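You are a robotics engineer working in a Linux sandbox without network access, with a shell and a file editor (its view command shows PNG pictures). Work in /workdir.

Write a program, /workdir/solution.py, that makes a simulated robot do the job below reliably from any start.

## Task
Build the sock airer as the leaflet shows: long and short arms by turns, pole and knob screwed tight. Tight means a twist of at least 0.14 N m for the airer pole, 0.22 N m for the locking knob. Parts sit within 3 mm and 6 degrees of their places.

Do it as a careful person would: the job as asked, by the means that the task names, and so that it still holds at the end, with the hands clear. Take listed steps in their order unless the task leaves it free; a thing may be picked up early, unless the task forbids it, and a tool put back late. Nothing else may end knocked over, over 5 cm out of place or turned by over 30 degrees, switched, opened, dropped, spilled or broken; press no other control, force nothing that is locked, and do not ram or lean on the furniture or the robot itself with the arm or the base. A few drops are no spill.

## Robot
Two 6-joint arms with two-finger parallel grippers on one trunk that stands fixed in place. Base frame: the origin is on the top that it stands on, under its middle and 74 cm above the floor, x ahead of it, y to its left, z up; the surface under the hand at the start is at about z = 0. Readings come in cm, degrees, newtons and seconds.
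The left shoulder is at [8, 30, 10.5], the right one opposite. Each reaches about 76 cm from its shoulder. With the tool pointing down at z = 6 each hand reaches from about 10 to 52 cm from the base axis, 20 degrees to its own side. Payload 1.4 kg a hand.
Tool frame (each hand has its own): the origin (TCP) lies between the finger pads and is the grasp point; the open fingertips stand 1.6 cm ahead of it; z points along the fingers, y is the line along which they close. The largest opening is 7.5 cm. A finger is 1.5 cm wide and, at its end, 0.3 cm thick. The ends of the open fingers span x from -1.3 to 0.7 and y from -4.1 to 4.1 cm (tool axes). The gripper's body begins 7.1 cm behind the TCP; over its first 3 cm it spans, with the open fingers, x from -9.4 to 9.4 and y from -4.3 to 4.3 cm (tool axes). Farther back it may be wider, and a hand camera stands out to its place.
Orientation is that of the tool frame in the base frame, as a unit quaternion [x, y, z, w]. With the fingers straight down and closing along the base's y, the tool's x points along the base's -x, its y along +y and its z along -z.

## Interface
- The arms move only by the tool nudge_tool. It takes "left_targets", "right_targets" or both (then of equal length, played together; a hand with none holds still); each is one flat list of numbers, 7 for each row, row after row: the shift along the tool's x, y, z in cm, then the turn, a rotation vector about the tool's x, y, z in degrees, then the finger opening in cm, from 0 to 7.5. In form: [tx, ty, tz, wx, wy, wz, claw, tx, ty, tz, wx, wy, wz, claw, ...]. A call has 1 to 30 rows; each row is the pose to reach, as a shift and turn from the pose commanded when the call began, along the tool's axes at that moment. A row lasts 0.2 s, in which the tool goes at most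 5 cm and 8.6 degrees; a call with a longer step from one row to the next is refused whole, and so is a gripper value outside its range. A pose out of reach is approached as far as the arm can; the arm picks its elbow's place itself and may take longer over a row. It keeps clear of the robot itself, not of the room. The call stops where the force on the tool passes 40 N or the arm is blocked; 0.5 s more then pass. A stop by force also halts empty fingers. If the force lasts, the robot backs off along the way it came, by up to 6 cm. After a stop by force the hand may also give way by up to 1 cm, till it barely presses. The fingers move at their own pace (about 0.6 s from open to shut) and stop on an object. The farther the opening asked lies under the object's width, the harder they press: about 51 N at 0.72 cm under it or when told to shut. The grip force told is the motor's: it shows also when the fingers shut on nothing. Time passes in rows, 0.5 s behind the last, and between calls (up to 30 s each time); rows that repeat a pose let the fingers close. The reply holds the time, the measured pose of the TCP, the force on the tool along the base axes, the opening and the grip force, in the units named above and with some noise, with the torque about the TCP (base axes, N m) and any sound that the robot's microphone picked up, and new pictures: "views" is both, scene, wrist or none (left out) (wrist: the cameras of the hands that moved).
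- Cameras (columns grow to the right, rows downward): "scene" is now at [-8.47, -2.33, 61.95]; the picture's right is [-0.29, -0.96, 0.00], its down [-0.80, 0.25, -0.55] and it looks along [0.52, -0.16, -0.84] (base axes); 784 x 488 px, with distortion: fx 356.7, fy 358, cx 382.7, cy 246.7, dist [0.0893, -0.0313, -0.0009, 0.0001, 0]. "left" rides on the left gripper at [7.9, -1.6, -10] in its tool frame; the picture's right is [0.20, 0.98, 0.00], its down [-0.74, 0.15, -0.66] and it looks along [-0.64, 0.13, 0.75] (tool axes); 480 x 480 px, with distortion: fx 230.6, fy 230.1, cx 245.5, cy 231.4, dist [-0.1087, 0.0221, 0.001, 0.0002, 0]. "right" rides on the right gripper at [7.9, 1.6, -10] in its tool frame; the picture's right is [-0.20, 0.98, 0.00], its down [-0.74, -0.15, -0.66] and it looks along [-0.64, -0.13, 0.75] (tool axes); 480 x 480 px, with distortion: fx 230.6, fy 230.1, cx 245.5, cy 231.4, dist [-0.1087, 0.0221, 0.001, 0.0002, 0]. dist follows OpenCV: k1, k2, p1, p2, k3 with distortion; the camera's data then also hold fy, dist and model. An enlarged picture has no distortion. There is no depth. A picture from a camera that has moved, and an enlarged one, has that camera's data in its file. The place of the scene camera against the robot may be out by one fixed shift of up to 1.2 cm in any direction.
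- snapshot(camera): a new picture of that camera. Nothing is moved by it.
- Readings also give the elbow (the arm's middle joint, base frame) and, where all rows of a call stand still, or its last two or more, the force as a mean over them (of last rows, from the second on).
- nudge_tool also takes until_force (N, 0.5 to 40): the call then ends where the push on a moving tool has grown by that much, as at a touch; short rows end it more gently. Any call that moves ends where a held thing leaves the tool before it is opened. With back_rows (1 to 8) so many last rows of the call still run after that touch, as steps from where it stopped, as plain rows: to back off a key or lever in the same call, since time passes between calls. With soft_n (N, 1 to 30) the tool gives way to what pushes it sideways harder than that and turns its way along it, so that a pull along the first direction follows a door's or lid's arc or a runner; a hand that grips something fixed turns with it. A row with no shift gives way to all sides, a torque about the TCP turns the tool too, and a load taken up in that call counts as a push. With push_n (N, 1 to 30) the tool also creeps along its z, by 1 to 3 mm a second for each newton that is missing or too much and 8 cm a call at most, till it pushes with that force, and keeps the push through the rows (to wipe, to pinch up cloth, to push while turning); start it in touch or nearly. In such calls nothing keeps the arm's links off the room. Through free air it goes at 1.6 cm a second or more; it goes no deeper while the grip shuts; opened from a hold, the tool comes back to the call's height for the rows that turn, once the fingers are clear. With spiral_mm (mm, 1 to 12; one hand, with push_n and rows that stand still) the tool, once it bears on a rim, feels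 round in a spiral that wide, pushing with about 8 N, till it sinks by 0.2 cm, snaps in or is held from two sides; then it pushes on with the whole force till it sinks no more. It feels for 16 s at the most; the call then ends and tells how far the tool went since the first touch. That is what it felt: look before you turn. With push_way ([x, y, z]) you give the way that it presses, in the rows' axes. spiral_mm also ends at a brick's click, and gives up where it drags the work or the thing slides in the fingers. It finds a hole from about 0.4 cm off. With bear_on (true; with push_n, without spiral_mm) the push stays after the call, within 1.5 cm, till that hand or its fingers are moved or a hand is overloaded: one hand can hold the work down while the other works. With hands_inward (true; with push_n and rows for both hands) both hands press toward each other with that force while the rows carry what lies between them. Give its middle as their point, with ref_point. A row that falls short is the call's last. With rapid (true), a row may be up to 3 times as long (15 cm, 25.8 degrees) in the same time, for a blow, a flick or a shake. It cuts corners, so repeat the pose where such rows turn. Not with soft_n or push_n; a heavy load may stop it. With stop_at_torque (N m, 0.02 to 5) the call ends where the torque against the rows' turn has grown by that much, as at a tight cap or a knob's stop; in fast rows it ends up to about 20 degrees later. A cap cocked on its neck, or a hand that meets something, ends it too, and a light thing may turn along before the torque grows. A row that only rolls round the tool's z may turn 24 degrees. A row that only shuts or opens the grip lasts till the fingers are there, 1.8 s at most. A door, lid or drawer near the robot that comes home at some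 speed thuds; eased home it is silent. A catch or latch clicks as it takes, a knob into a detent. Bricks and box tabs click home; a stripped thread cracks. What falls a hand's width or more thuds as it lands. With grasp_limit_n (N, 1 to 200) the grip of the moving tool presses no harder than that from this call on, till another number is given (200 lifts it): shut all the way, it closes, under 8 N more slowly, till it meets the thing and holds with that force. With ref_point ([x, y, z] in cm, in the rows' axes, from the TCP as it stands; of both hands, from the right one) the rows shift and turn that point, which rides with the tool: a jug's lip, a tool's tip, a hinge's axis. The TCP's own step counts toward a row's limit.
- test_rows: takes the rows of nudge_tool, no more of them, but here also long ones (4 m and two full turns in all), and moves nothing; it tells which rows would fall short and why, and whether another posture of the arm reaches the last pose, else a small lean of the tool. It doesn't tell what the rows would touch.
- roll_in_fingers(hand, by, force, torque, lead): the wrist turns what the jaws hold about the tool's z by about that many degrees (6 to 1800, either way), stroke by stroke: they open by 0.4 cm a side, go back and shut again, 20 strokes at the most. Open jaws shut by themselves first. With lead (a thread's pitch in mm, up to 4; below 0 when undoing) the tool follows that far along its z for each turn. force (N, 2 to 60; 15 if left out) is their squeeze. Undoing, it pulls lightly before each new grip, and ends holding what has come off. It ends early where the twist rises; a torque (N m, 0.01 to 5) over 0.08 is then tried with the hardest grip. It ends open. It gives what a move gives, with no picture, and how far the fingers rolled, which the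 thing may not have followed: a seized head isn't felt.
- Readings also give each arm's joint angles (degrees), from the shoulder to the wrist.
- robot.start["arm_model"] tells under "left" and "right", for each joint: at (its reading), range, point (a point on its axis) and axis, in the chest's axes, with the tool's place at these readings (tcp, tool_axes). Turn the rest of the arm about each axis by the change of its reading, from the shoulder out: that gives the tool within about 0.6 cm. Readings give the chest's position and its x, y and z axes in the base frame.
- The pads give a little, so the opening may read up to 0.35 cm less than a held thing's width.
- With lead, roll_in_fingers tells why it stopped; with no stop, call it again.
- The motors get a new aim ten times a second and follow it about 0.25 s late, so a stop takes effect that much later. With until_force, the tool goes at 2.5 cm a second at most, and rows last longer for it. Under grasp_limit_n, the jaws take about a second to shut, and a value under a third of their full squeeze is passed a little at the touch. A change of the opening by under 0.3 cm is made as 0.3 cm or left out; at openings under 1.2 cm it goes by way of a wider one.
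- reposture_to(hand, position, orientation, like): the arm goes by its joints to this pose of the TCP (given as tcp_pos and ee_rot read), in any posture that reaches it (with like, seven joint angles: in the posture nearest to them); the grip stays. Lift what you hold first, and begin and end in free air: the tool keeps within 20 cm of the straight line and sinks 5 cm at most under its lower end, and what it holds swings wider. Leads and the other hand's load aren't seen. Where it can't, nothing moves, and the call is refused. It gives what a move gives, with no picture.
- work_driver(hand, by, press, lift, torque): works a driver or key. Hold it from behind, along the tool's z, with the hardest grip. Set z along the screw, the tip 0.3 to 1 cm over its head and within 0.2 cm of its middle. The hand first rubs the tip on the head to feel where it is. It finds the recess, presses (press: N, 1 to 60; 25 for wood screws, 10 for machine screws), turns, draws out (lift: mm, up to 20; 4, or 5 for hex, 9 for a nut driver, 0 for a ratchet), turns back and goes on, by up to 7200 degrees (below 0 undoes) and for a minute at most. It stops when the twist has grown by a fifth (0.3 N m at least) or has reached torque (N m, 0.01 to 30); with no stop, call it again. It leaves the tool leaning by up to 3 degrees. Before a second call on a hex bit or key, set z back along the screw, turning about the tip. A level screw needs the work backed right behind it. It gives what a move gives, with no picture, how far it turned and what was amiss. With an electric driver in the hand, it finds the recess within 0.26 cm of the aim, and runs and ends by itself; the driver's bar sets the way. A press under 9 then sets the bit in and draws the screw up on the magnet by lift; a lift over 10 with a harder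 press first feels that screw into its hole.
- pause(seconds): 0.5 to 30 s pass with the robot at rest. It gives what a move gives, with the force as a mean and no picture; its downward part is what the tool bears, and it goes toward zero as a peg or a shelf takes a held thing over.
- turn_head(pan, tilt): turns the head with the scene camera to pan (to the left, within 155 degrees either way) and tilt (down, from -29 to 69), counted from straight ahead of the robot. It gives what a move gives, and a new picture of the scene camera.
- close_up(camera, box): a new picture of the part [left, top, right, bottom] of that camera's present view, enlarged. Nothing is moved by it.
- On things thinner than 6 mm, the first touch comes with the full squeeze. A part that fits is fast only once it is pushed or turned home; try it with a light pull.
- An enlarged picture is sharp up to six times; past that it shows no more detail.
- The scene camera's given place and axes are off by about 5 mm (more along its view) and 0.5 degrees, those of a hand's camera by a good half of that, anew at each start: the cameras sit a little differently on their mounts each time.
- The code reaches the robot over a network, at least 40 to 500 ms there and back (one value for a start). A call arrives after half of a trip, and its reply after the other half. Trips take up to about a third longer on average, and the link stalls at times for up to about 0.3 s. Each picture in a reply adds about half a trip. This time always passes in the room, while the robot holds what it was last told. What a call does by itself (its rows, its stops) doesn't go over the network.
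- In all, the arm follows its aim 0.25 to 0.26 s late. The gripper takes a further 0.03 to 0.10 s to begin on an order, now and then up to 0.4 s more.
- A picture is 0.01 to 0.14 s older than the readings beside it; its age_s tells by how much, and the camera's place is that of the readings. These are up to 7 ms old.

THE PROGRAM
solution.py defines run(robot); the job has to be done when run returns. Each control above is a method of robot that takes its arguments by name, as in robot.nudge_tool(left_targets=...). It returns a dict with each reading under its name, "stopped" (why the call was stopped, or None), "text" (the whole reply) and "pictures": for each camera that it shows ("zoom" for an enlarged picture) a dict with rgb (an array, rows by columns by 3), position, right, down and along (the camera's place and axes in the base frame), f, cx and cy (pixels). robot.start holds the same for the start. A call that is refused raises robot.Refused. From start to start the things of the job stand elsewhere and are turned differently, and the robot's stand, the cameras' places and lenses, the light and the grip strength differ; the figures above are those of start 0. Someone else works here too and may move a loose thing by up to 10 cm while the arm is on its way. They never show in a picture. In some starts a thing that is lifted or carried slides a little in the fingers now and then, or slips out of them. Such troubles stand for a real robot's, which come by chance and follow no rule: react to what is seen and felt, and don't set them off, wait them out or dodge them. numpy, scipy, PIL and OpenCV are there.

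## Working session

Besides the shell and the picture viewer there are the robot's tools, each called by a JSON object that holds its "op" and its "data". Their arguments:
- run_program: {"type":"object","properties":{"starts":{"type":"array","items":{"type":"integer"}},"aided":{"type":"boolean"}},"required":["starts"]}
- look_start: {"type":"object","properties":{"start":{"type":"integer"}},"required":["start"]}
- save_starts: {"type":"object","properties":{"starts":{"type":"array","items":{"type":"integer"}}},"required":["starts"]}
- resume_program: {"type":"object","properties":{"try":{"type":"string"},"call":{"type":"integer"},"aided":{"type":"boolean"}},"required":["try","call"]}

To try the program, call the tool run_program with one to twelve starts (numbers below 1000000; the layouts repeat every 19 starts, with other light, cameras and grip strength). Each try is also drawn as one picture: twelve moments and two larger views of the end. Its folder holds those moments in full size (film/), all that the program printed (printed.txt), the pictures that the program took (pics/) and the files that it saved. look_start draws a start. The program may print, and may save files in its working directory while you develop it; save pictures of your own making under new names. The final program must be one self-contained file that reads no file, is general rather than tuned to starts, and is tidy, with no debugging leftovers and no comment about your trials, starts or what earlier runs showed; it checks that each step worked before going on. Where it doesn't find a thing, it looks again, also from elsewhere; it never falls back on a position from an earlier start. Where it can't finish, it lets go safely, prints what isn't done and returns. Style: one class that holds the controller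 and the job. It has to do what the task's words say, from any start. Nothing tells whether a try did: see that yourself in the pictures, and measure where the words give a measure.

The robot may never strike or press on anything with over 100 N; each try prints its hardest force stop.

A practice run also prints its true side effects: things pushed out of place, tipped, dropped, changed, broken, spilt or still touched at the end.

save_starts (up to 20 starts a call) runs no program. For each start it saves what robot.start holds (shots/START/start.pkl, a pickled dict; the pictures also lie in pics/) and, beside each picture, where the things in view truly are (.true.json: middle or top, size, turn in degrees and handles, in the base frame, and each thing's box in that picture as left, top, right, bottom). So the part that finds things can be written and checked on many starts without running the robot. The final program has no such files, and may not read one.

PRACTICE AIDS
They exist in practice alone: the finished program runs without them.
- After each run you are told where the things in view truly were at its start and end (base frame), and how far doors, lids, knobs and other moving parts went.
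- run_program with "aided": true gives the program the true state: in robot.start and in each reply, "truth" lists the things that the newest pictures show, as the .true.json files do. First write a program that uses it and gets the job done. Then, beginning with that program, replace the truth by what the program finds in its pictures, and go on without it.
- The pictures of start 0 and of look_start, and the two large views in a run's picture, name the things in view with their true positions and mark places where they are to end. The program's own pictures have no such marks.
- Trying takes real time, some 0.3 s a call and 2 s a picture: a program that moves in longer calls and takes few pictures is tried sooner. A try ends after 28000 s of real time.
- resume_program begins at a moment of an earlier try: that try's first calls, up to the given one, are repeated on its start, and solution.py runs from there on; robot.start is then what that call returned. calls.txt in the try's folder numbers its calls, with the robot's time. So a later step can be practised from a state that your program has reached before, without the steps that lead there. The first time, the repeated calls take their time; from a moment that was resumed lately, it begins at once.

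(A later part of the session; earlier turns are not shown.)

```bash
cd /workdir; cat dev/p1_geometry.py
```

```text
"""Builds the sock airer: pole, hub, four long arms, four short arms, cover and knob.

The parts are found by fitting models of their edges to enlarged pictures. One Kalman filter
holds the poses of all parts and the errors of the arms and cameras, so every look also
calibrates the robot. Lengths are in cm; angles are in degrees unless they are rotation vectors.
"""
from types import SimpleNamespace

import cv2
import numpy as np
from numpy.linalg import inv, norm
from scipy.spatial import ConvexHull, cKDTree
from scipy.spatial.distance import cdist
from scipy.spatial.transform import Rotation

HANDS = ("left", "right")
JOINTS = [0, 1, 3, 4, 5, 6]
UP = np.array([0.0, 0.0, 1.0])
OPEN = 7.5
CORE = 48

# The bench (x and y) within its walls, and spheres (x, y, z, radius) round the head's post.
BENCH = np.array([[0.0, -80.0], [70.0, 46.0]])
POST = np.vstack([[0, 0, 0, 5.5], np.linspace([0, 0, 4, 3.5], [-16, 0, 56, 3.5], 12), [-12, 0, 62, 9]])

# Heights on the parts, from each part's underside.
FOOT_BOSS, FOOT_TOP = 3.4, 4.56
POLE_SHOULDER, POLE_NECK, POLE_TOP = 13.0, 17.64, 18.84
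HUB_SILL, HUB_TOP = 2.15, 3.14
COVER_FLANGE, COVER_TOP = 0.31, 1.22
KNOB_TOP = 3.1
# An arm's origin is the top of its root end; x runs along it.
ARM_BAR, ARM_TAB, ARM_WIDTH = 1.185, 3.08, 0.862
ARM_LENGTH = {"long": 14.185, "short": 10.75}
ARM_ROOT = 1.26
RACK_TOP = 4.2


# ---------------------------------------------------------------- poses

def unit(v):
    return v / norm(v, axis=-1, keepdims=True)


def rot(vector):
    return cv2.Rodrigues(np.asarray(vector, float))[0]


def pose(rotation=None, position=(0, 0, 0)):
    m = np.eye(4)
    if rotation is not None:
        m[:3, :3] = rotation
    m[:3, 3] = position
    return m


def shift(x=0.0, y=0.0, z=0.0):
    return pose(None, (x, y, z))


def turn(axis, degrees):
    return pose(rot(np.eye(3)["xyz".index(axis)] * np.radians(degrees)))


def from_step(step):
    """Pose from a rotation vector and a shift."""
    return pose(rot(step[:3]), step[3:])


def to_step(m):
    return np.r_[Rotation.from_matrix(m[:3, :3]).as_rotvec(), m[:3, 3]]


def apply(m, points):
    return np.asarray(points, float) @ m[:3, :3].T + m[:3, 3]


def adjoint(m):
    r = m[:3, :3]
    return np.block([[r, 0 * r], [np.cross(m[:3, 3], r.T).T, r]])


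def heading(m):
    return np.degrees(np.arctan2(m[1, 0], m[0, 0]))


def lean(m):
    return np.degrees(np.arccos(np.clip(m[2, 2], -1, 1)))


def wrap(angle, period=360.0):
    return (angle + period / 2) % period - period / 2


def upright(position, yaw=0.0):
    return shift(*position) @ turn("z", yaw)


def tool_pose(position, yaw, tilt):
    """Fingers down, swung forward by tilt toward the heading yaw, closing across it."""
    return upright(position, yaw) @ turn("y", 180 - tilt)


def tool_yaw(m):
    return np.degrees(np.arctan2(-m[0, 1], m[1, 1]))


def arc(start, axis, degrees, rise=0.0):
    """Poses that take start round the z axis of the frame axis."""
    count = int(abs(degrees) // 6) + 1
    return [axis @ upright((0, 0, rise * t), degrees * t) @ inv(axis) @ start
            for t in np.arange(1, count + 1) / count]


def between(a, b, t):
    spin = to_step(inv(a) @ b)[:3]
    return pose(a[:3, :3] @ rot(spin * t), a[:3, 3] + t * (b[:3, 3] - a[:3, 3]))


# ---------------------------------------------------------------- models of the parts
# A shape has edge samples (point, tangent, normals of both faces) and convex solids (planes).

def hull(points):
    return np.unique(np.round(ConvexHull(points).equations, 6), axis=0)


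def box(x, y, z):
    return hull([[a, b, c] for a in x for b in y for c in z])


def circle(count):
    a = np.arange(count) * 2 * np.pi / count
    return np.c_[np.cos(a), np.sin(a)]


def loft(outline, profile):
    """A solid made by scaling an outline along a profile of (scale, z)."""
    v = np.array([[[s * x, s * y, z] for x, y in outline] for s, z in profile])
    after = np.roll(v, -1, 1)
    side = unit(np.cross(after[:-1] - v[:-1], v[1:] - v[:-1]))
    cap = np.zeros_like(v[:1]) + UP
    faces = np.concatenate([-cap, side, cap])
    lines = np.vstack([np.dstack([v, after, faces[:-1], faces[1:]]).reshape(-1, 12),
                       np.dstack([v[:-1], v[1:], side, np.roll(side, 1, 1)]).reshape(-1, 12)])
    counts = np.maximum(1, np.round(norm(lines[:, 3:6] - lines[:, :3], axis=1) / 0.14).astype(int))
    t = np.concatenate([(np.arange(n) + 0.5) / n for n in counts])[:, None]
    lines = np.repeat(lines, counts, 0)
    run = lines[:, 3:6] - lines[:, :3]
    edges = np.hstack([lines[:, :3] + t * run, unit(run), lines[:, 6:]])
    return edges, hull(v[:, ::1 + len(outline) // 24].reshape(-1, 3))


def lathe(*profile):
    return loft(circle(64), profile)


def rounded(radius, z, fillet):
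    return [(radius - fillet * (1 - np.cos(a)), z - fillet * (1 - np.sin(a)))
            for a in np.radians([0, 25, 50, 75])]


def part_of(piece, low=-np.inf, high=np.inf):
    edges, solid = piece
    return edges[(edges[:, 2] > low + 1e-6) & (edges[:, 2] < high - 1e-6)], solid


def bore(radius, z):
    edges = part_of(lathe((radius, z - 0.1), (radius, z)), low=z - 0.01)[0]
    edges[:, 6:9] *= -1
    return edges, None


def make_shape(pieces, colour, fillet=0.0, period=0):
    """period is the turn about z after which the part looks the same (0: round, 360: never).
    cloud holds points near the surface; sketch has CORE points inside and then the outermost ones."""
    edges = np.vstack([e for e, _ in pieces])
    solids = [s for _, s in pieces if s is not None]
    low, high = edges[:, :3].min(0), edges[:, :3].max(0)
    grid = np.stack(np.meshgrid(*map(np.linspace, low + 0.1, high - 0.1, (2 + (high - low) / 0.45).astype(int))), -1)
    rng = np.random.default_rng(0)
    grid = rng.permutation(grid.reshape(-1, 3))
    outermost = edges[np.unique((edges[:, :3] / (high - low) @ rng.normal(size=(3, 70))).argmax(0)), :3]
    depth = np.min([(grid @ planes[:, :3].T + planes[:, 3]).max(1) for planes in solids], 0)
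    return SimpleNamespace(edges=edges, solids=solids, colour=colour, fillet=fillet, period=period,
                           cloud=grid[np.abs(depth + 0.15) < 0.3],
                           sketch=np.vstack([grid[depth <= np.percentile(depth[depth < 0], 70)][:CORE], outermost]),
                           middle=(low + high) / 2, radius=norm(edges[:, :3] - (low + high) / 2, axis=1).max())


def prism(outline, width):
    """An outline in x and z, drawn out along y."""
    edges, planes = loft(outline, [(1, -width / 2), (1, width / 2)])
    stand = turn("x", 90)[:3, :3].T
    return (edges.reshape(-1, 4, 3) @ stand).reshape(-1, 12), np.c_[planes[:, :3] @ stand, planes[:, 3]]


def slab(x, z, width):
    return prism([(x[0], z[0]), (x[1], z[0]), (x[1], z[1]), (x[0], z[1])], width)


def hub_shape():
    half, radius, pocket = 0.497, 2.888, 2.083
    rim = np.sqrt(radius ** 2 - half ** 2)
    tooth = np.array([[half / np.tan(np.pi / 8), half], [rim, half], radius * circle(16)[1],
                      turn("z", 45)[:2, :2] @ [rim, -half]])
    sill = np.array([[pocket, -half], [rim, -half], [rim, half], [pocket, half]])
    pieces = [part_of(lathe((1.219, HUB_SILL), (1.219, HUB_TOP)), low=HUB_SILL), bore(0.629, HUB_TOP)]
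    outline = []
    for k in range(8):
        spin = turn("z", 45 * k)[:2, :2].T
        outline += list(tooth[1:] @ spin)
        pieces.append(part_of(loft(tooth @ spin, [(1, HUB_SILL), (1, HUB_TOP)]), low=HUB_SILL))
        pieces.append((part_of(loft(sill @ spin, [(1, 2), (1, HUB_SILL)]), low=HUB_SILL - 0.01)[0], None))
    pieces.append(part_of(loft(outline, [(1, 0), (1, HUB_SILL)]), high=HUB_SILL))
    return make_shape(pieces, "dark", fillet=0.016, period=45)


def arm_shape(length, colour):
    tab = [(0, 0), (0, 0.15 - ARM_TAB), (0.15, -ARM_TAB), (0.637, -ARM_TAB), (0.787, 0.15 - ARM_TAB)]
    lip = [(length, 0.68), (length - 0.475, 0.68), (length - 0.99, 0)]
    bar = [(0, 0), (0, -ARM_BAR), (length, -ARM_BAR), (length, 0)]
    edges = prism(tab + [(0.787, -ARM_BAR), bar[2]] + lip, ARM_WIDTH)[0]
    solids = [(edges[:0], prism(outline, ARM_WIDTH)[1]) for outline in (tab + [(0.787, 0)], bar, [bar[3]] + lip)]
    return make_shape([(edges, None), *solids], colour, fillet=0.036, period=360)


def make_shapes():
    lobes = circle(48) * (1 - 0.0325 * (1 - np.cos(np.arange(48) * np.pi / 3)))[:, None]
    return {
        "foot": make_shape([
            lathe((8.217, 0), (8.497, 0.28), *rounded(8.497, 1.325, 0.3), (1.59, 2.36)),
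            lathe((1.59, 2.36), *rounded(1.59, FOOT_BOSS, 0.15)),
            lathe((0.392, FOOT_BOSS), (0.392, FOOT_TOP - 0.127), (0.265, FOOT_TOP))], "white"),
        "pole": make_shape([
            lathe((1.254, 0), *rounded(1.254, POLE_SHOULDER, 0.11)),
            lathe((0.6, POLE_SHOULDER), (0.6, POLE_NECK - 0.12), (0.48, POLE_NECK)),
            lathe((0.278, POLE_NECK), (0.278, POLE_TOP - 0.1), (0.18, POLE_TOP))], "white"),
        "cover": make_shape([
            lathe((2.888, 0), (2.888, COVER_FLANGE)),
            lathe((1.494, COVER_FLANGE), (1.494, COVER_TOP)), bore(0.629, COVER_TOP)], "white", fillet=0.018),
        "knob": make_shape([
            lathe((1.088, 0), (1.088, 1.564)),
            loft(lobes, [(1.762, 1.564), *rounded(1.762, 2.815, 0.273), (0.8, 3.055), (0.1, KNOB_TOP)])],
            "blue", period=45),
        "hub": hub_shape(),
        "long": arm_shape(ARM_LENGTH["long"], "blue"),
        "short": arm_shape(ARM_LENGTH["short"], "white"),
        "rack": make_shape([slab((0.7, 10.4), (0, 1), 19.2), slab((2.3, 3.0), (1, 3.1), 17.2),
                            slab((8.8, 9.5), (1, 3.1), 17.2)], "wood", period=360),
        "leaflet": make_shape([prism([(0, 0.3), (0.5, 0), (15.6, 26.2), (15.1, 26.5)], 42),
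                               (np.zeros((0, 12)), slab((0.5, 19.3), (0, 0.3), 42)[1])], "paper", period=360),
    }


def gripper_solids(opening):
    """The fingers and the gripper's body in the tool frame, a little oversize."""
    finger = np.array([[0.9, -0.05, 1.8], [-1.0, -0.05, 1.8], [0.9, 0.35, 1.8], [-1.0, 0.35, 1.8],
                       [0.5, 2.7, -4.6], [0.9, -0.05, -6.6], [0.9, 2.7, -6.6], [-6.5, -0.05, -6.6],
                       [-4.5, 2.7, -6.6]]) + [0, opening / 2, 0]
    return [hull(finger), hull(finger * [1, -1, 1]), box((-9, 0.9), (-5, 5), (-16, -5.9))]


def gripper_spheres(opening, camera):
    """Spheres round the fingers (the first 20), the gripper's body and its camera, in the tool frame."""
    finger = np.array([[0.4, 0.15, 1.3, 0.3], [-0.5, 0.15, 1.3, 0.3], [0.2, 0.3, 0.2, 0.5], [-1.0, 0.3, 0.1, 0.5],
                       [0, 0.6, -1.3, 0.8], [-1.7, 0.6, -1.4, 0.8], [-0.4, 1.0, -3.2, 1.2], [-2.7, 1.0, -3.4, 1.2],
                       [-0.7, 1.2, -5.2, 1.5], [-3.8, 1.2, -5.4, 1.5]]) + [0, opening / 2, 0, 0]
    body = [[x, y, -8.3, 2.0] for x in (-7.3, -4.3, -1.0) for y in (-3.2, 0, 3.2)]
    stalk = np.linspace([*camera + [0.3, 0, -0.5], 1.9], [1.0, 0, -12.5, 1.3], 4)
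    return np.vstack([finger, finger * [1, -1, 1, 1], body, stalk, [-4.4, 0, -12.3, 3.2], [-4.4, 0, -16.6, 3.3]])


# ---------------------------------------------------------------- pictures

def camera_pose(picture):
    axes = np.c_[picture["right"], picture["down"], picture["along"]]
    return pose(Rotation.from_matrix(axes).as_matrix(), picture["position"])


def project(picture, points):
    """Pixels of points given in the camera's frame."""
    depth = np.maximum(points[..., 2], 0.1)
    x, y = points[..., 0] / depth, points[..., 1] / depth
    if "dist" in picture:
        k1, k2, p1, p2, _ = picture["dist"]
        r2 = np.minimum(x * x + y * y, 3)
        gain = 1 + k1 * r2 + k2 * r2 * r2
        x, y = (x * gain + 2 * p1 * x * y + p2 * (r2 + 2 * x * x),
                y * gain + p1 * (r2 + 2 * y * y) + 2 * p2 * x * y)
    return np.stack([picture["f"] * x + picture["cx"], picture.get("fy", picture["f"]) * y + picture["cy"]], -1)


def hidden(planes, eye, points):
    """Which lines of sight pass through a convex solid."""
    rays = points - eye
    slope = rays @ planes[:, :3].T
    cross = -(planes[:, :3] @ eye + planes[:, 3]) / np.where(np.abs(slope) < 1e-9, 1e-9, slope)
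    enter = np.where(slope <= -1e-9, cross, 0).max(1, initial=0)
    leave = np.where(slope > -1e-9, cross, 1).min(1, initial=1)
    return (leave - enter) * norm(rays, axis=1) > 0.12


def contour(shape, seen_from, picture, screens=()):
    """Points and tangents of the edges that show. seen_from: the part in the camera's frame;
    screens: (solids, their frame in the camera's) of whatever may be in front."""
    eye = inv(seen_from)[:3, 3]
    e = shape.edges
    sight = eye - e[:, :3]
    front, back = (sight * e[:, 6:9]).sum(1) > 0, (sight * e[:, 9:]).sum(1) > 0
    sharp = (e[:, 6:9] * e[:, 9:]).sum(1) < 0.75
    keep = np.flatnonzero((front != back) | (sharp & front))
    local = apply(seen_from, e[keep, :3])
    pixels = project(picture, local)
    inside = (local[:, 2] > 1) & (pixels > 4).all(1) & (pixels < np.array(picture["rgb"].shape[1::-1]) - 5).all(1)
    keep, pixels = keep[inside], pixels[inside]
    for solids, frame in [(shape.solids, seen_from), *screens]:
        back_to = inv(frame)
        points = apply(back_to @ seen_from, e[keep, :3])
        for planes in solids:
            shown = ~hidden(planes, back_to[:3, 3], points)
            keep, pixels, points = keep[shown], pixels[shown], points[shown]
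    keep = keep[np.unique(np.round(pixels / 3) @ [1, 4096], return_index=True)[1]]
    e, sight = e[keep], sight[keep]
    bisector = e[:, 6:9] + e[:, 9:]
    graze = unit(np.cross(e[:, 3:6], sight))
    graze *= np.sign((graze * bisector).sum(1, keepdims=True))
    outward = np.where((front != back)[keep, None], graze, unit(bisector))
    inset = outward - 2 * bisector / np.maximum((bisector ** 2).sum(1, keepdims=True), 2)
    return e[:, :3] + shape.fillet * sharp[keep, None] * inset, e[:, 3:6]


def outline_pixels(points, tangents, seen_from, picture):
    """Pixels of edge points, their normals, and how they move along those with the part's pose."""
    local = apply(seen_from, points)
    pixels = project(picture, local)
    slopes = np.stack([project(picture, local + 1e-3 * a) - pixels for a in seen_from[:3, :3].T], 2) / 1e-3
    along = unit(np.einsum("nij,nj->ni", slopes, tangents) + 1e-9)
    normals = np.c_[-along[:, 1], along[:, 0]]
    pull = np.einsum("ni,nij->nj", normals, slopes)
    return pixels, normals, np.c_[np.cross(points, pull), pull]


def find_edges(image, pixels, normals, reach):
    """Offset to the likeliest edge along each normal, and whether there is one."""
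    steps = np.arange(-reach - 3, reach + 4)
    aside = np.c_[-normals[:, 1], normals[:, 0]][:, None, None] * np.linspace(-3, 3, 5)[:, None]
    grid = pixels[:, None, None] + normals[:, None, None] * steps[:, None, None] + aside
    grid = grid.astype(np.float32).reshape(len(pixels), -1, 2)
    strip = cv2.remap(image, grid[..., 0], grid[..., 1], cv2.INTER_LINEAR, borderMode=cv2.BORDER_REPLICATE)
    strip = strip.reshape(len(pixels), len(steps), 5, 3).mean(2)
    slope = norm(2 * (strip[:, 3:-1] - strip[:, 1:-3]) + strip[:, 4:] - strip[:, :-4], axis=2) / 8
    middle, steps = slope[:, 1:-1], steps[3:-3]
    peaks = (middle >= slope[:, :-2]) & (middle > slope[:, 2:]) & (middle > 2)
    merit = peaks * np.sqrt(middle) * np.exp(-0.5 * (steps / (0.6 * reach)) ** 2)
    best, rows = merit.argmax(1), np.arange(len(pixels))
    before, top, after = (slope[rows, best + k] for k in range(3))
    fine = np.clip(0.5 * (before - after) / np.minimum(before - 2 * top + after, -1e-6), -0.5, 0.5)
    return steps[best] + fine, merit[rows, best] > 0


def edge_distances(rgb):
    """For each of 12 directions, every pixel's distance to an edge that runs that way."""
    smooth = cv2.GaussianBlur(rgb, (0, 0), 1.2)
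    dx, dy = cv2.Sobel(smooth, cv2.CV_16S, 1, 0), cv2.Sobel(smooth, cv2.CV_16S, 0, 1)
    edges = cv2.Canny(dx, dy, 14, 28, L2gradient=True) > 0
    channel = np.hypot(dx, dy).argmax(2)[..., None]
    angle = np.arctan2(np.take_along_axis(dy, channel, 2), np.take_along_axis(dx, channel, 2))[..., 0]
    return np.stack([cv2.distanceTransform(
        np.uint8(~(edges & (np.abs(np.sin(angle - k * np.pi / 12)) < 0.26))), cv2.DIST_L2, 3) for k in range(12)])


def search_pose(points, tangents, seen_from, spread, picture, distances):
    """Annealed random search for the step (in the part's frame, within the covariance spread)
    that lays the edges onto the picture's. Gives that step and its merit."""
    rng = np.random.default_rng(0)
    chosen = rng.permutation(len(points))[:150]
    points = points[chosen]
    normals = outline_pixels(points, tangents[chosen], seen_from, picture)[1]
    direction = np.round(np.arctan2(normals[:, 1], normals[:, 0]) / (np.pi / 12)).astype(int) % 12
    root = np.linalg.cholesky(spread + 1e-9 * np.eye(6))
    size = np.array(distances.shape[:0:-1])

    def pixels(trials):
        steps = trials @ root.T
        moved = points @ Rotation.from_rotvec(steps[:, :3]).as_matrix().transpose(0, 2, 1) + steps[:, None, 3:]
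        return project(picture, apply(seen_from, moved))

    sway = (pixels(0.01 * np.eye(6)) - pixels(np.zeros((1, 6)))).reshape(6, -1) / 0.01
    sway = sway @ sway.T / len(points)
    blur = max(np.sqrt(np.trace(sway)) / 5, 2)
    trials = 1.3 * rng.normal(size=(1500, 6))
    while True:
        at = np.round(pixels(trials)).astype(int)
        clipped = np.clip(at, 0, size - 1)
        gap = distances[direction, clipped[..., 1], clipped[..., 0]]
        merit = ((at == clipped).all(2) / (1 + (gap / blur) ** 2)).mean(1) - 0.003 * (trials ** 2).sum(1)
        best = trials[np.argsort(-merit)[:60]]
        if blur < 1.6:
            return root @ best[0], merit.max()
        blur *= 0.84
        jitter = np.linalg.cholesky(inv(6 * np.eye(6) + sway / (0.6 * blur) ** 2))
        trials = np.vstack([best, np.repeat(best, 12, 0) + rng.normal(size=(720, 6)) @ jitter.T])


def colour_maps(rgb):
    """How much each pixel looks like wood and like each colour of the things."""
    def ramp(values, low, high):
        return np.clip((values - low) / (high - low), 0, 1)

    smooth = cv2.GaussianBlur(rgb.astype(np.float32), (0, 0), 0.6)
    warmth = (smooth[..., 0] - smooth[..., 2]) / (smooth[..., 0] + smooth[..., 2] + 10)
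    brown, light = warmth >= min(0.25, np.percentile(warmth, 90)), smooth.mean(2)
    warmth += 0.4 - np.median(warmth[brown])
    wood, blue = ramp(warmth, 0.18, 0.28), ramp(-warmth, 0.05, 0.2)
    grey, pale = 1 - wood - blue, ramp(light / np.median(light[brown]), 0.8, 1.05)
    return {"wood": wood, "blue": blue, "white": grey * pale, "dark": grey * (1 - pale),
            "paper": grey * ramp(light / np.percentile(light, 98.5), 0.72, 0.85)}


def sample(image, pixels):
    at = np.round(pixels).astype(int)
    clipped = np.clip(at, 0, np.array(image.shape[::-1]) - 1)
    return image[clipped[..., 1], clipped[..., 0]] * (at == clipped).all(-1)


def likeness(picture, inside, around, sketches):
    """For sketches in the camera's frame: the mean of one map over each and of another round it."""
    pixels = project(picture, sketches)
    ways = circle(12)
    corners = np.take_along_axis(pixels, (pixels @ ways.T).argmax(1)[..., None], 1)
    corners += ways * (1.5 + picture["f"] * 0.4 / sketches[:, :1, 2:])
    sides = np.roll(corners, 1, 1) - corners
    ring = np.mean([sample(around, corners + t * sides) for t in (0.1, 0.3, 0.5, 0.7, 0.9)], 0)
    return sample(inside, pixels[:, :CORE]).mean(1) + np.average(ring, 1, norm(sides, axis=2))


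def sigmas(tilt, yaw, across, height):
    """Standard deviations of a pose, as a step."""
    return np.r_[np.radians([tilt, tilt, yaw]), across, across, height]


class Setback(Exception):
    """A step did not work out."""
```

```bash
cd /workdir; cat dev/p2_core.py
```

```text
class SockAirer:
    """The robot's controller and the job."""

    SLACK = sigmas(0.2, 0.2, 0.07, 0.07)

    def __init__(self, robot):
        self.robot = robot
        self.now = robot.start
        self.lenses = dict(robot.start["pictures"])
        self.shapes = make_shapes()
        self.parts = {}
        self.slots = {}
        self.x = np.zeros(0)
        self.cov = np.zeros((0, 0))
        self.arms = {hand: self.make_arm(hand) for hand in HANDS}
        self.add_state("scene", sigmas(0.5, 0.5, 0.8, 1.0))

    # ------------------------------------------------------------ the arms' geometry

    def make_arm(self, hand):
        model, chest = self.now["arm_model"][hand], np.array(self.now["chest position"])
        arm = SimpleNamespace(
            zero=np.array(model["at"])[JOINTS], limits=np.array(model["range"])[JOINTS],
            points=np.array(model["point"])[JOINTS] + chest, axes=unit(np.array(model["axis"])[JOINTS]),
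            tool=pose(Rotation.from_matrix(np.transpose(model["tool_axes"])).as_matrix(), model["tcp"] + chest),
            angles=np.array(self.now[hand + "_joint angles"])[JOINTS], read=self.read_pose(hand), grip=OPEN)
        arm.limits[2, 0] = 20
        arm.mount = inv(arm.read) @ camera_pose(self.lenses[hand])
        self.add_state(hand + " base", sigmas(0.8, 0.5, 0.8, 0.5))
        self.add_state(hand + " joints", np.radians([0.7, 0.7, 1, 3, 3, 2.5]))
        self.add_state(hand + " gains", np.full(6, 0.007))
        self.add_state(hand + " slack", self.SLACK)
        self.add_state(hand + " mount", sigmas(0.3, 0.3, 0.15, 0.2))
        return arm

    def read_pose(self, hand):
        return pose(Rotation.from_quat(self.now[hand + "_ee_rot"]).as_matrix(), self.now[hand + "_tcp_pos"])

    def forward(self, hand, angles):
        """The tool's pose at these joint angles, and the joints' points and axes."""
        arm, chain, points, axes = self.arms[hand], np.eye(4), [], []
        for point, axis, angle in zip(arm.points, arm.axes, np.radians(angles - arm.zero)):
            points.append(apply(chain, point))
            axes.append(chain[:3, :3] @ axis)
            spin = rot(axis * angle)
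            chain = chain @ pose(spin, point - spin @ point)
        return chain @ arm.tool, np.array(points), np.array(axes)

    def joint_errors(self, hand, angles):
        return (np.degrees(self.state(hand + " joints"))
                + self.state(hand + " gains") * (angles - self.arms[hand].zero))

    def inverse(self, hand, goal, seed=None):
        """Joint readings that truly put the tool at goal, and the degrees left to the nearest limit."""
        arm = self.arms[hand]
        goal = inv(self.base_error(hand)) @ goal @ inv(from_step(self.state(hand + " slack")))
        if seed is None:
            seed = [self.bearing(hand, goal[:3, 3]) * arm.axes[0, 2], 15, 85, 65, 90, 0]
        angles = np.array(seed, float)
        for _ in range(40):
            tool, points, axes = self.forward(hand, angles + self.joint_errors(hand, angles))
            miss = np.r_[goal[:3, 3] - tool[:3, 3], 20 * cv2.Rodrigues(goal[:3, :3] @ tool[:3, :3].T)[0][:, 0]]
            if np.abs(miss).max() < 2e-3:
                return angles, min((angles - arm.limits[:, 0]).min(), (arm.limits[:, 1] - angles).min())
            slopes = np.vstack([np.cross(axes, tool[:3, 3] - points).T, 20 * axes.T])
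            step = np.degrees(np.linalg.solve(slopes.T @ slopes + 0.3 * np.eye(6), slopes.T @ miss))
            angles += step * min(1, 15 / np.abs(step).max())
            angles[2] = max(angles[2], 15)
        return angles, -90.0

    def base_error(self, hand):
        base = shift(*self.arms[hand].points[0])
        return base @ from_step(self.state(hand + " base")) @ inv(base)

    def bearing(self, hand, position):
        offset = np.asarray(position)[:2] - self.arms[hand].points[0, :2]
        return np.degrees(np.arctan2(offset[1], offset[0]))

    # ------------------------------------------------------------ the filter

    def add_state(self, name, sigma):
        """Starts a block of six unknowns afresh."""
        if name not in self.slots:
            self.slots[name] = slice(len(self.x), len(self.x) + 6)
            self.x, self.cov = np.pad(self.x, (0, 6)), np.pad(self.cov, (0, 6))
        at = self.slots[name]
        self.x[at] = self.cov[at] = self.cov[:, at] = 0
        self.loosen(name, sigma)

    def loosen(self, name, sigma):
        at = self.slots[name]
        self.cov[at, at] += np.diag(np.square(sigma))

    def state(self, name):
        return self.x[self.slots[name]]

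    def put(self, name, parent, relative, sigma):
        """Notes a part as standing free (parent None), in a hand or on another part."""
        self.parts[name] = SimpleNamespace(shape=self.shapes[name.split()[0]], parent=parent, pose=relative)
        self.add_state(name, sigma)

    def frame(self, name):
        """True pose of a hand, camera or part, and its twist for each unknown."""
        twists = np.zeros((6, len(self.x)))
        if name is None:
            return np.eye(4), twists
        if name in HANDS:
            arm, base = self.arms[name], self.base_error(name)
            tool, points, axes = self.forward(name, arm.angles + self.joint_errors(name, arm.angles))
            joints = adjoint(base) @ np.vstack([axes.T, np.cross(points, axes).T])
            twists[:, self.slots[name + " base"]] = adjoint(base @ shift(*arm.points[0]))
            twists[:, self.slots[name + " joints"]] = joints
            twists[:, self.slots[name + " gains"]] = joints * np.radians(arm.angles - arm.zero)
            before, own = base @ tool @ inv(self.forward(name, arm.angles)[0]) @ arm.read, name + " slack"
        elif name == "scene camera":
            before, own = camera_pose(self.lenses["scene"]), "scene"
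        elif name.endswith(" camera"):
            hand = name.split()[0]
            before, twists = self.frame(hand)
            before, own = before @ self.arms[hand].mount, hand + " mount"
        else:
            before, twists = self.frame(self.parts[name].parent)
            before, own = before @ self.parts[name].pose, name
        result = before @ from_step(self.state(own))
        twists[:, self.slots[own]] = adjoint(result)
        return result, twists

    def where(self, name):
        return self.frame(name)[0]

    def relation(self, name, viewer):
        """A frame as seen from another, and its step (in its own axes) for each unknown."""
        (part, part_twists), (eye, eye_twists) = self.frame(name), self.frame(viewer)
        return inv(eye) @ part, adjoint(inv(part)) @ (part_twists - eye_twists)

    def solve(self, prior, slopes, weight, pull):
        """Kalman step for the evidence exp(pull.s - s.weight.s / 2) on the steps s = slopes (x - self.x)."""
        gain = self.cov @ slopes.T @ inv(np.eye(len(pull)) + weight @ slopes @ self.cov @ slopes.T)
        self.x = prior + gain @ (pull + weight @ slopes @ (self.x - prior))
        cov = self.cov - gain @ weight @ slopes @ self.cov
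        return (cov + cov.T) / 2

    def screens(self, camera, name):
        """What may hide the part from the camera."""
        back = inv(self.where(camera + " camera"))
        found = [(gripper_solids(self.now[h + "_opening"]), back @ self.where(h)) for h in HANDS]
        shape = self.parts[name].shape
        target = apply(back @ self.where(name), shape.middle)
        for other, part in self.parts.items():
            frame = back @ self.where(other)
            middle = apply(frame, part.shape.middle)
            nearest = target * np.clip(middle @ target / (target @ target), 0, 1)
            if other != name and norm(middle - nearest) < part.shape.radius + shape.radius:
                found.append((part.shape.solids, frame))
        return found

    def edges_of(self, name, camera, picture):
        seen_from = self.relation(name, camera + " camera")[0]
        return contour(self.parts[name].shape, seen_from, picture, self.screens(camera, name))

    def lock_on(self, camera, picture, names, prior):
        """Coarse search, part by part, for a start of the fine fit."""
        cov, distances = self.cov, None
        for name in names:
            shape = self.parts[name].shape
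            seen_from, slopes = self.relation(name, camera + " camera")
            spread = slopes @ self.cov @ slopes.T
            points, tangents = self.edges_of(name, camera, picture)
            if len(points) < 25:
                continue
            sway = outline_pixels(points, tangents, seen_from, picture)[2]
            if np.percentile(((sway @ spread) * sway).sum(1), 80) < 1.5 ** 2:
                continue
            if distances is None:
                distances = edge_distances(picture["rgb"])
            step, merit = search_pose(points, tangents, seen_from, spread, picture, distances)
            if shape.period == 45 and spread[2, 2] > np.radians(8) ** 2:
                screens = self.screens(camera, name)
                narrow = np.diag([1, 1, np.radians(5) / np.sqrt(spread[2, 2]), 1, 1, 1])
                for yaw in (-18, -9, 0, 9, 18):
                    start = seen_from @ turn("z", yaw)
                    back = adjoint(turn("z", -yaw)) @ narrow
                    other, better = search_pose(*contour(shape, start, picture, screens), start,
                                                back @ spread @ back.T, picture, distances)
                    if better > merit:
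                        step, merit = to_step(turn("z", yaw) @ from_step(other)), better
            weight = sway.T @ sway * 3 / len(sway)
            self.cov = self.solve(self.x, slopes, weight, weight @ step)
        self.cov = cov

    def fit(self, camera, picture, names, need=0.4):
        """Fits the parts to a picture. The first must match well enough, or nothing is changed.
        Gives the share of each part's edges that was found."""
        prior, image = self.x.copy(), picture["rgb"].astype(np.float32)
        self.lock_on(camera, picture, names, prior)
        shares, cov, edges = dict.fromkeys(names, 0.0), self.cov, {}
        for lap, reach in enumerate((7, 5, 4, 4, 3, 3)):
            if lap in (0, 3):
                edges = {n: self.edges_of(n, camera, picture) for n in names
                         if lap == 0 or shares[n] > 0.6 * need}
                edges = {n: e for n, e in edges.items() if len(e[0]) >= 25}
            if names[0] not in edges:
                break
            slopes, weight, pull = [], np.zeros((6 * len(edges),) * 2), []
            for k, (name, (points, tangents)) in enumerate(edges.items()):
                seen_from, slope = self.relation(name, camera + " camera")
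                pixels, normals, sway = outline_pixels(points, tangents, seen_from, picture)
                offsets, found = find_edges(image, pixels, normals, reach)
                blur = 0.4 ** 2 + (0.008 * norm(sway[:, 3:], axis=1)) ** 2
                trust = found / (1 + offsets ** 2 / (blur + (reach / 5) ** 2)) / blur * min(0.25, 40 / len(points))
                shares[name] = np.mean(found & (np.abs(offsets) < 0.6 + np.sqrt(blur)))
                weight[6 * k:6 * k + 6, 6 * k:6 * k + 6] = sway.T @ (trust[:, None] * sway)
                pull.append(sway.T @ (trust * offsets))
                slopes.append(slope)
            cov = self.solve(prior, np.vstack(slopes), weight, np.concatenate(pull))
        change = self.x - prior
        surprise = np.sqrt(change @ np.linalg.solve(self.cov + 1e-12 * np.eye(len(change)), change))
        self.note(camera, picture, shares, surprise)
        if names[0] not in edges or shares[names[0]] < need or surprise > 8:
            self.x = prior
            return {}
        self.cov = cov
        for name, part in self.parts.items():
            part.pose = part.pose @ from_step(self.state(name))
            self.x[self.slots[name]] = 0
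        return {n: s for n, s in shares.items() if s >= need}

    def note(self, *what):
        pass

    def enlarge(self, camera, points, margin):
        """An enlarged picture round these points, or None where they are out of view."""
        lens = self.lenses[camera]
        local = apply(inv(self.where(camera + " camera")), np.atleast_2d(points))
        pixels = project(lens, local)
        size = np.array(lens["rgb"].shape[1::-1])
        pad = lens["f"] * margin / np.maximum(local[:, 2:], 3)
        low, high = np.maximum((pixels - pad).min(0), 0), np.minimum((pixels + pad).max(0), size)
        if (high - low).min() < 12:
            return None
        half = np.maximum(high - low, size / 6) / 2
        middle = np.clip((low + high) / 2, half, size - half)
        window = [int(round(v)) for v in np.r_[middle - half, middle + half]]
        picture = self.robot.close_up(camera=camera, box=window)["pictures"]["zoom"]
        if camera in HANDS:
            self.arms[camera].read = camera_pose(picture) @ inv(self.arms[camera].mount)
        return picture

    def look(self, camera, names, points=None, margin=1.0, need=0.4):
        """Fits the parts to an enlarged picture of the points, or else of the whole first part."""
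        if points is None:
            points = apply(self.where(names[0]), self.parts[names[0]].shape.edges[::20, :3])
        picture = self.enlarge(camera, points, margin)
        return {} if picture is None else self.fit(camera, picture, names, need)

    # ------------------------------------------------------------ moving

    def take_readings(self, reply):
        self.now = reply
        for hand, arm in self.arms.items():
            angles = np.array(reply[hand + "_joint angles"])[JOINTS]
            travel = norm(angles - arm.angles)
            arm.angles, arm.read = angles, self.read_pose(hand)
            if travel > 0.15:
                keep, at = np.exp(-0.01 - travel / 50), self.slots[hand + " slack"]
                self.x[at] *= keep
                self.cov[at] *= keep
                self.cov[:, at] *= keep
                self.loosen(hand + " slack", self.SLACK * np.sqrt(1 - keep ** 2))

    def play(self, hand, postures, grip=None, **options):
        """Takes the arm through these joint readings, a row each. Gives the reason where it was stopped."""
        arm = self.arms[hand]
        arm.grip = arm.grip if grip is None else grip
        start, reads = arm.read, [self.forward(hand, angles)[0] for angles in postures]
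        for first in range(0, len(reads), 30):
            steps = [to_step(inv(start) @ read) for read in reads[first:first + 30]]
            targets = [round(float(v), 4) for step in steps for v in (*step[3:], *np.degrees(step[:3]), arm.grip)]
            start = reads[first + len(steps) - 1]
            self.take_readings(self.robot.nudge_tool(**{hand + "_targets": targets}, **options))
            if self.now["stopped"]:
                break
        return self.now["stopped"]

    @staticmethod
    def pace(poses, speed, spin):
        """Places along a path (in counts of its legs) that lie a row apart, with a soft start and end."""
        steps = [to_step(inv(a) @ b) for a, b in zip(poses, poses[1:])]
        marks = np.cumsum([0] + [max(norm(s[3:]) / speed, np.degrees(norm(s[:3])) / spin, 1e-6) for s in steps])
        count = int(np.ceil(marks[-1] + (1.4 if marks[-1] > 0.6 else 0)))
        strides = np.minimum(1, 0.4 * np.minimum(np.arange(1, count + 1), np.arange(count, 0, -1)))
        return np.interp(np.cumsum(strides) / strides.sum() * marks[-1], marks, np.arange(len(poses)))

    def move(self, hand, *goals, speed=2.0, spin=7.5, **options):
        """Takes the tool straight through true poses; speed and spin are for a row."""
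        poses, postures = [self.where(hand), *goals], [self.arms[hand].angles]
        for place in self.pace(poses, speed, spin):
            leg = min(int(place), len(goals) - 1)
            angles, room = self.inverse(hand, between(poses[leg], poses[leg + 1], place - leg), postures[-1])
            if room < -2:
                raise Setback(f"the {hand} hand can't reach that far")
            postures.append(angles)
        return self.play(hand, postures[1:], **options)

    def held(self, hand):
        return next((name for name, part in self.parts.items() if part.parent == hand), None)

    def body(self, hand, angles, opening):
        """Spheres round the gripper and what it holds, and then round the arm down to its base."""
        tool, points, _ = self.forward(hand, angles + self.joint_errors(hand, angles))
        near = gripper_spheres(opening, self.arms[hand].mount[:3, 3])
        if self.held(hand):
            part = self.parts[self.held(hand)]
            near = np.vstack([near, np.c_[apply(part.pose, part.shape.cloud[:60]), np.full(60, 0.3)]])
        spheres = np.vstack([np.c_[apply(tool, near[:, :3]), near[:, 3]], [*points[4], 3.2],
                             np.linspace([*points[3], 4.2], [*points[2], 4.6], 6),
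                             np.linspace([*points[2], 3.6], [*points[1], 3.4], 8), [*points[0], 4.5]])
        return np.c_[apply(self.base_error(hand), spheres[:, :3]), spheres[:, 3]]

    def gauge(self, hand, ignore=()):
        """A function of a posture: the gaps from its spheres to all things, and to the bench."""
        clouds = [apply(self.where(name), part.shape.cloud) for name, part in self.parts.items()
                  if name not in ignore and part.parent not in HANDS]
        things = cKDTree(np.vstack([[0, 0, 0], *clouds]), balanced_tree=False)
        other = HANDS[hand == "left"]
        robot = np.vstack([self.body(other, self.arms[other].angles, self.arms[other].grip), POST])

        def gaps(angles, opening):
            spheres = self.body(hand, angles, opening)
            at = spheres[:, :3]
            near = np.min([things.query(at, distance_upper_bound=10)[0], (BENCH[1] - at[:, :2]).min(1),
                           (cdist(at, robot[:, :3]) - robot[:, 3]).min(1)], 0)
            near[:-16] = np.minimum(near[:-16], (cdist(at[:-16], at[-9:]) - spheres[-9:, 3]).min(1))
            return np.array([near, at[:, 2]]) - spheres[:, 3]
        return gaps

    def route(self, hand, end, opening):
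        """Joint readings along a smooth way to end that comes no nearer to things than its ends are."""
        start, gaps, limits = self.arms[hand].angles, self.gauge(hand), self.arms[hand].limits
        ends = np.minimum(gaps(start, opening), gaps(end, opening))
        rng = np.random.default_rng(0)
        t = np.linspace(0, 1, 41)[:, None]
        line = start + t * (end - start)
        bumps = np.hstack([np.sin(np.pi * t) ** 0.7, np.sin(2 * np.pi * t)])
        order = rng.permutation(np.arange(1, 40))
        for margin in (2.5, 1.0):
            need = np.minimum(ends - 0.25, margin)
            for size in np.linspace(0, 1, 700) ** 0.8:
                bends = size * (rng.normal(size=(2, 6)) * [12, 14, 18, 22, 12, 12] + [[0, -8, -14, 0, 0, 0], [0] * 6])
                path = line + bumps @ (bends * [[1], [0.6]])
                free = np.minimum(path - limits[:, 0], limits[:, 1] - path)
                if (free >= np.minimum(free[[0, -1]].min(0), 3)).all() and all(
                        (gaps(path[k], opening) >= need).all() for k in order):
                    return path
        raise Setback(f"there is no clear way for the {hand} hand")

    def travel(self, hand, goal, grip=None):
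        """Takes the tool to a true pose round whatever is in the way."""
        end, room = self.inverse(hand, goal)
        if room < 0:
            raise Setback(f"the {hand} hand can't reach that far")
        if grip is not None and abs(grip - self.arms[hand].grip) > 0.3:
            self.set_grip(hand, grip)
        path = self.route(hand, end, self.now[hand + "_opening"])
        places = self.pace([self.forward(hand, angles)[0] for angles in path], 3.2, 7.0)
        if self.play(hand, np.transpose([np.interp(places, np.arange(len(path)), joint) for joint in path.T])):
            raise Setback(f"the {hand} arm was stopped on its way")

    def set_grip(self, hand, opening, force=None):
        self.arms[hand].grip = opening
        options = {} if force is None else {"grasp_limit_n": force}
        self.take_readings(self.robot.nudge_tool(**{hand + "_targets": [0, 0, 0, 0, 0, 0, opening]}, **options))
        return self.now[hand + "_opening"]

    def settle(self, hand, goal, point=None, tolerance=(0.05, 0.05, 0.08), tries=6):
        """Works against the joints' friction till a point of the tool (given where it is to be) is
        at its place. The tolerance is along the hand's heading, across it and upward."""
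        point = goal[:3, 3] if point is None else point
        axes = turn("z", tool_yaw(goal))[:3, :3]
        for attempt in range(tries + 1):
            here = self.where(hand)
            miss = point - apply(here @ inv(goal), point)
            askew = np.degrees(norm(to_step(inv(here) @ goal)[:3]))
            if (np.abs(miss @ axes) <= tolerance).all() and askew < 1:
                return True
            if attempt < tries:
                self.move(hand, goal if askew > 0.6 else shift(*0.8 * miss) @ here, speed=1.0)
        return False
```

```bash
cd /workdir; cat dev/p3_job.py dev/dbg.py dev/rec.py dev/build.sh solution.py; cat /tmp/det.py
```

```text
    # ------------------------------------------------------------ finding things

    def park(self, hand):
        """Takes an arm out of the way and out of the scene camera's view."""
        position, yaw = {"left": ((33, 33, 19), 5), "right": ((-10, -66, 17), -114)}[hand]
        goal = tool_pose(position, yaw, 20)
        if norm(self.where(hand)[:3, 3] - position) > 3:
            self.travel(hand, goal)

    def view(self, pan=-16, tilt=55):
        """A whole picture from the scene camera."""
        if norm(np.subtract(self.now["head pan, tilt"], (pan, tilt))) > 1:
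            self.take_readings(self.robot.turn_head(pan=pan, tilt=tilt))
            self.loosen("scene", sigmas(0.3, 0.3, 0.3, 0.3))
            self.lenses["scene"] = self.now["pictures"]["scene"]
        else:
            self.lenses["scene"] = self.robot.snapshot(camera="scene")["pictures"]["scene"]
        return self.lenses["scene"]

    def covered(self, camera, picture):
        """Which pixels show the robot or a part whose place is known."""
        mask = np.zeros(picture["rgb"].shape[:2], np.uint8)
        back = inv(self.where(camera + " camera"))
        spheres = np.vstack([self.body(h, self.arms[h].angles, self.now[h + "_opening"]) for h in HANDS] + [POST])
        clouds = [(spheres[:, :3], spheres[:, 3] + 0.6)]
        clouds += [(apply(self.where(name), part.shape.cloud), 0.45) for name, part in self.parts.items()
                   if part.shape.colour != "wood"]
        for points, radii in clouds:
            local = apply(back, points)
            sizes = picture["f"] * radii / np.maximum(local[:, 2], 1)
            ahead = local[:, 2] > 4 + radii
            for pixel, size in zip(project(picture, local[ahead]).astype(int).tolist(), sizes[ahead]):
                cv2.circle(mask, pixel, int(size + 1), 1, -1)
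        return mask > 0

    def sightings(self, kind, rests, camera, picture):
        """Poses, the likeliest first, at which the picture's colours suggest a part of this kind."""
        shape, maps, covered = self.shapes[kind], colour_maps(picture["rgb"]), self.covered(camera, picture)
        own = maps[shape.colour] * ~covered
        around = 0.3 * (maps["wood"] - 1) - 0.7 * maps[shape.colour]
        near = cv2.dilate(own, np.ones((5, 5)))
        back = inv(self.where(camera + " camera"))
        pitch = 1.0 if shape.radius > 8 else 0.4
        grid = np.stack(np.meshgrid(*map(np.arange, *BENCH, (pitch, pitch)), [0.0]), -1).reshape(-1, 3)
        found = []
        for rest, yaws in rests:
            middle = apply(rest, shape.sketch[:CORE]).mean(0)
            places = grid[sample(near, project(picture, apply(back, grid + UP * middle[2]))) > 0.6]
            for yaw in yaws if len(places) else ():
                lie = turn("z", yaw) @ shift(*-middle[:2]) @ rest
                scores = likeness(picture, own, around, apply(back, places[:, None] + apply(lie, shape.sketch)))
                for _ in range(4):
                    best = scores.argmax()
                    found.append((scores[best], shift(*places[best]) @ lie))
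                    scores[norm(places - places[best], axis=1) < 3] = -1
        return sorted((f for f in found if f[0] > 0.25), key=lambda f: -f[0])

import os,json
from airer import *
from rec import Rec
np.set_printoptions(linewidth=200,suppress=True)
NAMES={'airer hub':'hub','hub cover':'cover','airer pole':'pole','locking knob':'knob','airer foot':'foot'}
class Dev(SockAirer):
    verbose=1; out='ov'
    def note(s,camera,picture,shares,surprise):
        n=s.robot.n
        print(f'[{n}] fit {camera} x{picture["f"]/s.lenses[camera]["f"]:.1f}',' '.join(f'{k}:{v:.2f}' for k,v in shares.items()),f'sur {surprise:.1f}')
        if s.robot.robot is not None and n<=s.robot.upto: return
        im=picture['rgb'][:,:,::-1].copy()
        for k,name in enumerate(shares):
            pts,_=s.edges_of(name,camera,picture)
            for a in project(picture,apply(s.relation(name,camera+' camera')[0],pts)): cv2.circle(im,(int(a[0]*16),int(a[1]*16)),10,[(0,0,255),(0,255,0),(0,255,255)][min(k,2)],-1,cv2.LINE_AA,4)
        os.makedirs(s.out,exist_ok=True); cv2.imwrite(f'{s.out}/{n:04d}.jpg',im)
    def show(s,name,rel=None):
        m,g=s.relation(name,rel); st=to_step(m); sd=np.sqrt(np.diag(g@s.cov@g.T))
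        print(f'   {name}@{rel}',st[3:].round(2),np.degrees(st[:3]).round(1),'sd',sd[3:].round(3),np.degrees(sd[:3]).round(2))
    def truth(s,*names):
        for t in s.now.get('truth') or []:
            if any(n in t['name'] for n in names): print('   TRUE',t['name'],t['centre'],t['yaw'],t['tilt'],t['foot_top_z'])
    def feel(s,tag='',h='right'):
        r=s.now; print(f'[{s.robot.n}] {tag} t={r["time_s"]} tcp',s.where(h)[:3,3].round(2),'F',r[h+'_contact_force'],'T',r[h+'_wrist_torque'],'o',r[h+'_opening'],'g',r[h+'_grip_force'],r['stopped'] or '',*[l for l in r['text'].split('\n') if not l.startswith(('left_','right_','chest','head','time','right j','left j','truth'))])
    def seed_from_truth(s):
        cnt={'long':0,'short':0}; rng=np.random.default_rng(1)
        for t in s.robot.start['truth']:
            c=np.array(t['centre']); k=t['name'].split()[0]
            if t['name'] in NAMES:
                n=NAMES[t['name']]; s.put(n,None,upright([*(c[:2]+rng.normal(size=2)*.3),t['foot_top_z'][0]]),sigmas(.05,13 if n in('hub','knob') else 0,1,.01))
            elif k in cnt:
                s.put(f'{k} {cnt[k]}',None,upright([c[0]-t['size'][0]/2,c[1],RACK_TOP]),sigmas(.3,1,.7,.02)); cnt[k]+=1
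"""development only: record replies / replay them"""
import pickle,os,cv2,numpy as np,copy
class Refused(Exception): pass
def strip(r):
    r=dict(r)
    if 'pictures' in r: r['pictures']={c:{k:v for k,v in p.items() if k!='rgb'} for c,p in r['pictures'].items()}
    return r
class Rec:
    """wraps the robot; log entries: (name,kw,reply|exception text,picture files)"""
    def __init__(s,robot,replay=None,upto=0):
        s.robot=robot; s.Refused=robot.Refused if robot else Refused
        s.old=load(replay) if replay else None; s.upto=upto; s.n=0
        s.f=open('log.pkl','wb') if robot else None
        if s.old: s.start=fill(s.old[0]); s.put(s.old[0])
        else: s.start=robot.start; s.put(s.entry('start',{},robot.start))
    def entry(s,name,kw,r):
        files={}
        for c,p in (r.get('pictures') or {}).items():
            os.makedirs('img',exist_ok=True)
            files[c]=os.path.abspath(f'img/{s.n:04d}_{c}.png'); cv2.imwrite(files[c],p['rgb'][:,:,::-1],[cv2.IMWRITE_PNG_COMPRESSION,1])
        return (name,kw,strip(r),files)
    def put(s,e):
        if s.f: pickle.dump(e,s.f); s.f.flush()
    def __getattr__(s,name):
        def call(**kw):
            s.n+=1
            if s.old and s.n<=s.upto:
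                if s.n>=len(s.old): raise SystemExit('log ends')
                e=s.old[s.n]
                if e[0]!=name: raise SystemExit(f'replay diverges at {s.n}: {name} vs {e[0]}')
                s.put(e)
                if isinstance(e[2],str): raise s.Refused(e[2])
                return fill(e)
            if s.robot is None: raise SystemExit('replay done')
            try: r=getattr(s.robot,name)(**kw)
            except s.Refused as x:
                s.put((name,kw,str(x),{})); raise
            s.put(s.entry(name,kw,r)); return r
        return call
def load(run):
    import glob
    d=glob.glob(f'/workdir/runs/{int(run):03d}_*' if isinstance(run,int) else f'/workdir/runs/{run}')[0]
    L=[]
    with open(d+'/log.pkl','rb') as f:
        while True:
            try: L.append(pickle.load(f))
            except EOFError: return L
def fill(e):
    r=copy.deepcopy(e[2])
    for c,f in e[3].items(): r['pictures'][c]['rgb']=cv2.imread(f)[:,:,::-1].copy()
    return r
#!/bin/bash
cd /workdir/dev; cat p1_geometry.py p2_core.py p3_job.py > airer.py
import sys; sys.path.insert(0,'/workdir/dev')
from dbg import *
def run(robot):
    s=Dev(Rec(robot))
    s.park('left'); s.park('right'); s.feel()
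    s.view(); s.view(-45,55); s.view(15,60)
import sys,pickle,json,glob,time; sys.path.insert(0,'/workdir/dev')
from dbg import *
shapes=None
for k in range(12):
    st=pickle.load(open(f'/workdir/shots/{k}/start.pkl','rb'))
    T=json.load(open(glob.glob(f'/workdir/shots/{k}/pics/*scene.true.json')[0]))['things']
    class R: start=st
    t0=time.time(); import rec; L=rec.load(f'012_start{k}'); s=SockAirer(R); t1=time.time(); r=rec.fill(L[3]); s.take_readings(r); pic=s.lenses['scene']=r['pictures']['scene']; out=[]
    im=pic['rgb'][:,:,::-1].copy()
    for kind,rests,n in [('leaflet',[(shift(),range(-30,31,4))],1),('foot',[(shift(),[0])],1),('pole',[(shift(z=.5),[0])],1),('hub',[(shift(),[0])],1),('cover',[(shift(),[0])],1),('long',[(shift(z=4.2),range(0,360,6))],4),('short',[(shift(z=4.2),range(0,360,6))],4),('knob',[(shift(z=.5),[0])],1)]:
        for j in range(n):
            f=s.sightings(kind,rests,'scene',pic)
            if not f: out.append(f'{kind}:none'); continue
            sc,m=f[0]; c=apply(m,s.shapes[kind].middle)
            tr=[t['centre'] for t in T if (kind in t['name'] and not(kind=='hub' and 'cover' in t['name']))]
            e=min([norm(c[:2]-np.array(t[:2])) for t in tr]+[99])
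            nxt=[g[0] for g in f if norm(apply(g[1],s.shapes[kind].middle)-c)>3][:1]
            out.append(f'{kind[:3]}:{sc:.2f}/{(nxt+[0])[0]:.2f} e{e:.1f}'+(f' y{heading(m):.0f}' if len(rests[0][1])>1 else ''))
            s.put(f'{kind} {j}',None,m,sigmas(0,0,1,0))
            for a in project(pic,apply(inv(camera_pose(pic))@m,s.shapes[kind].sketch)): cv2.circle(im,(int(a[0]),int(a[1])),1,(0,0,255),-1)
    mp=colour_maps(pic['rgb']); cv2.imwrite(f'pics/det{k}.png',np.hstack([im,np.uint8(255*np.dstack([mp['blue']+mp['white'],mp['white']+.4*mp['dark'],mp['white']+.4*s.covered('scene',pic)]).clip(0,1))]))
    print(k,f'{t1-t0:.1f}s {time.time()-t1:.1f}s',' | '.join(out))
```

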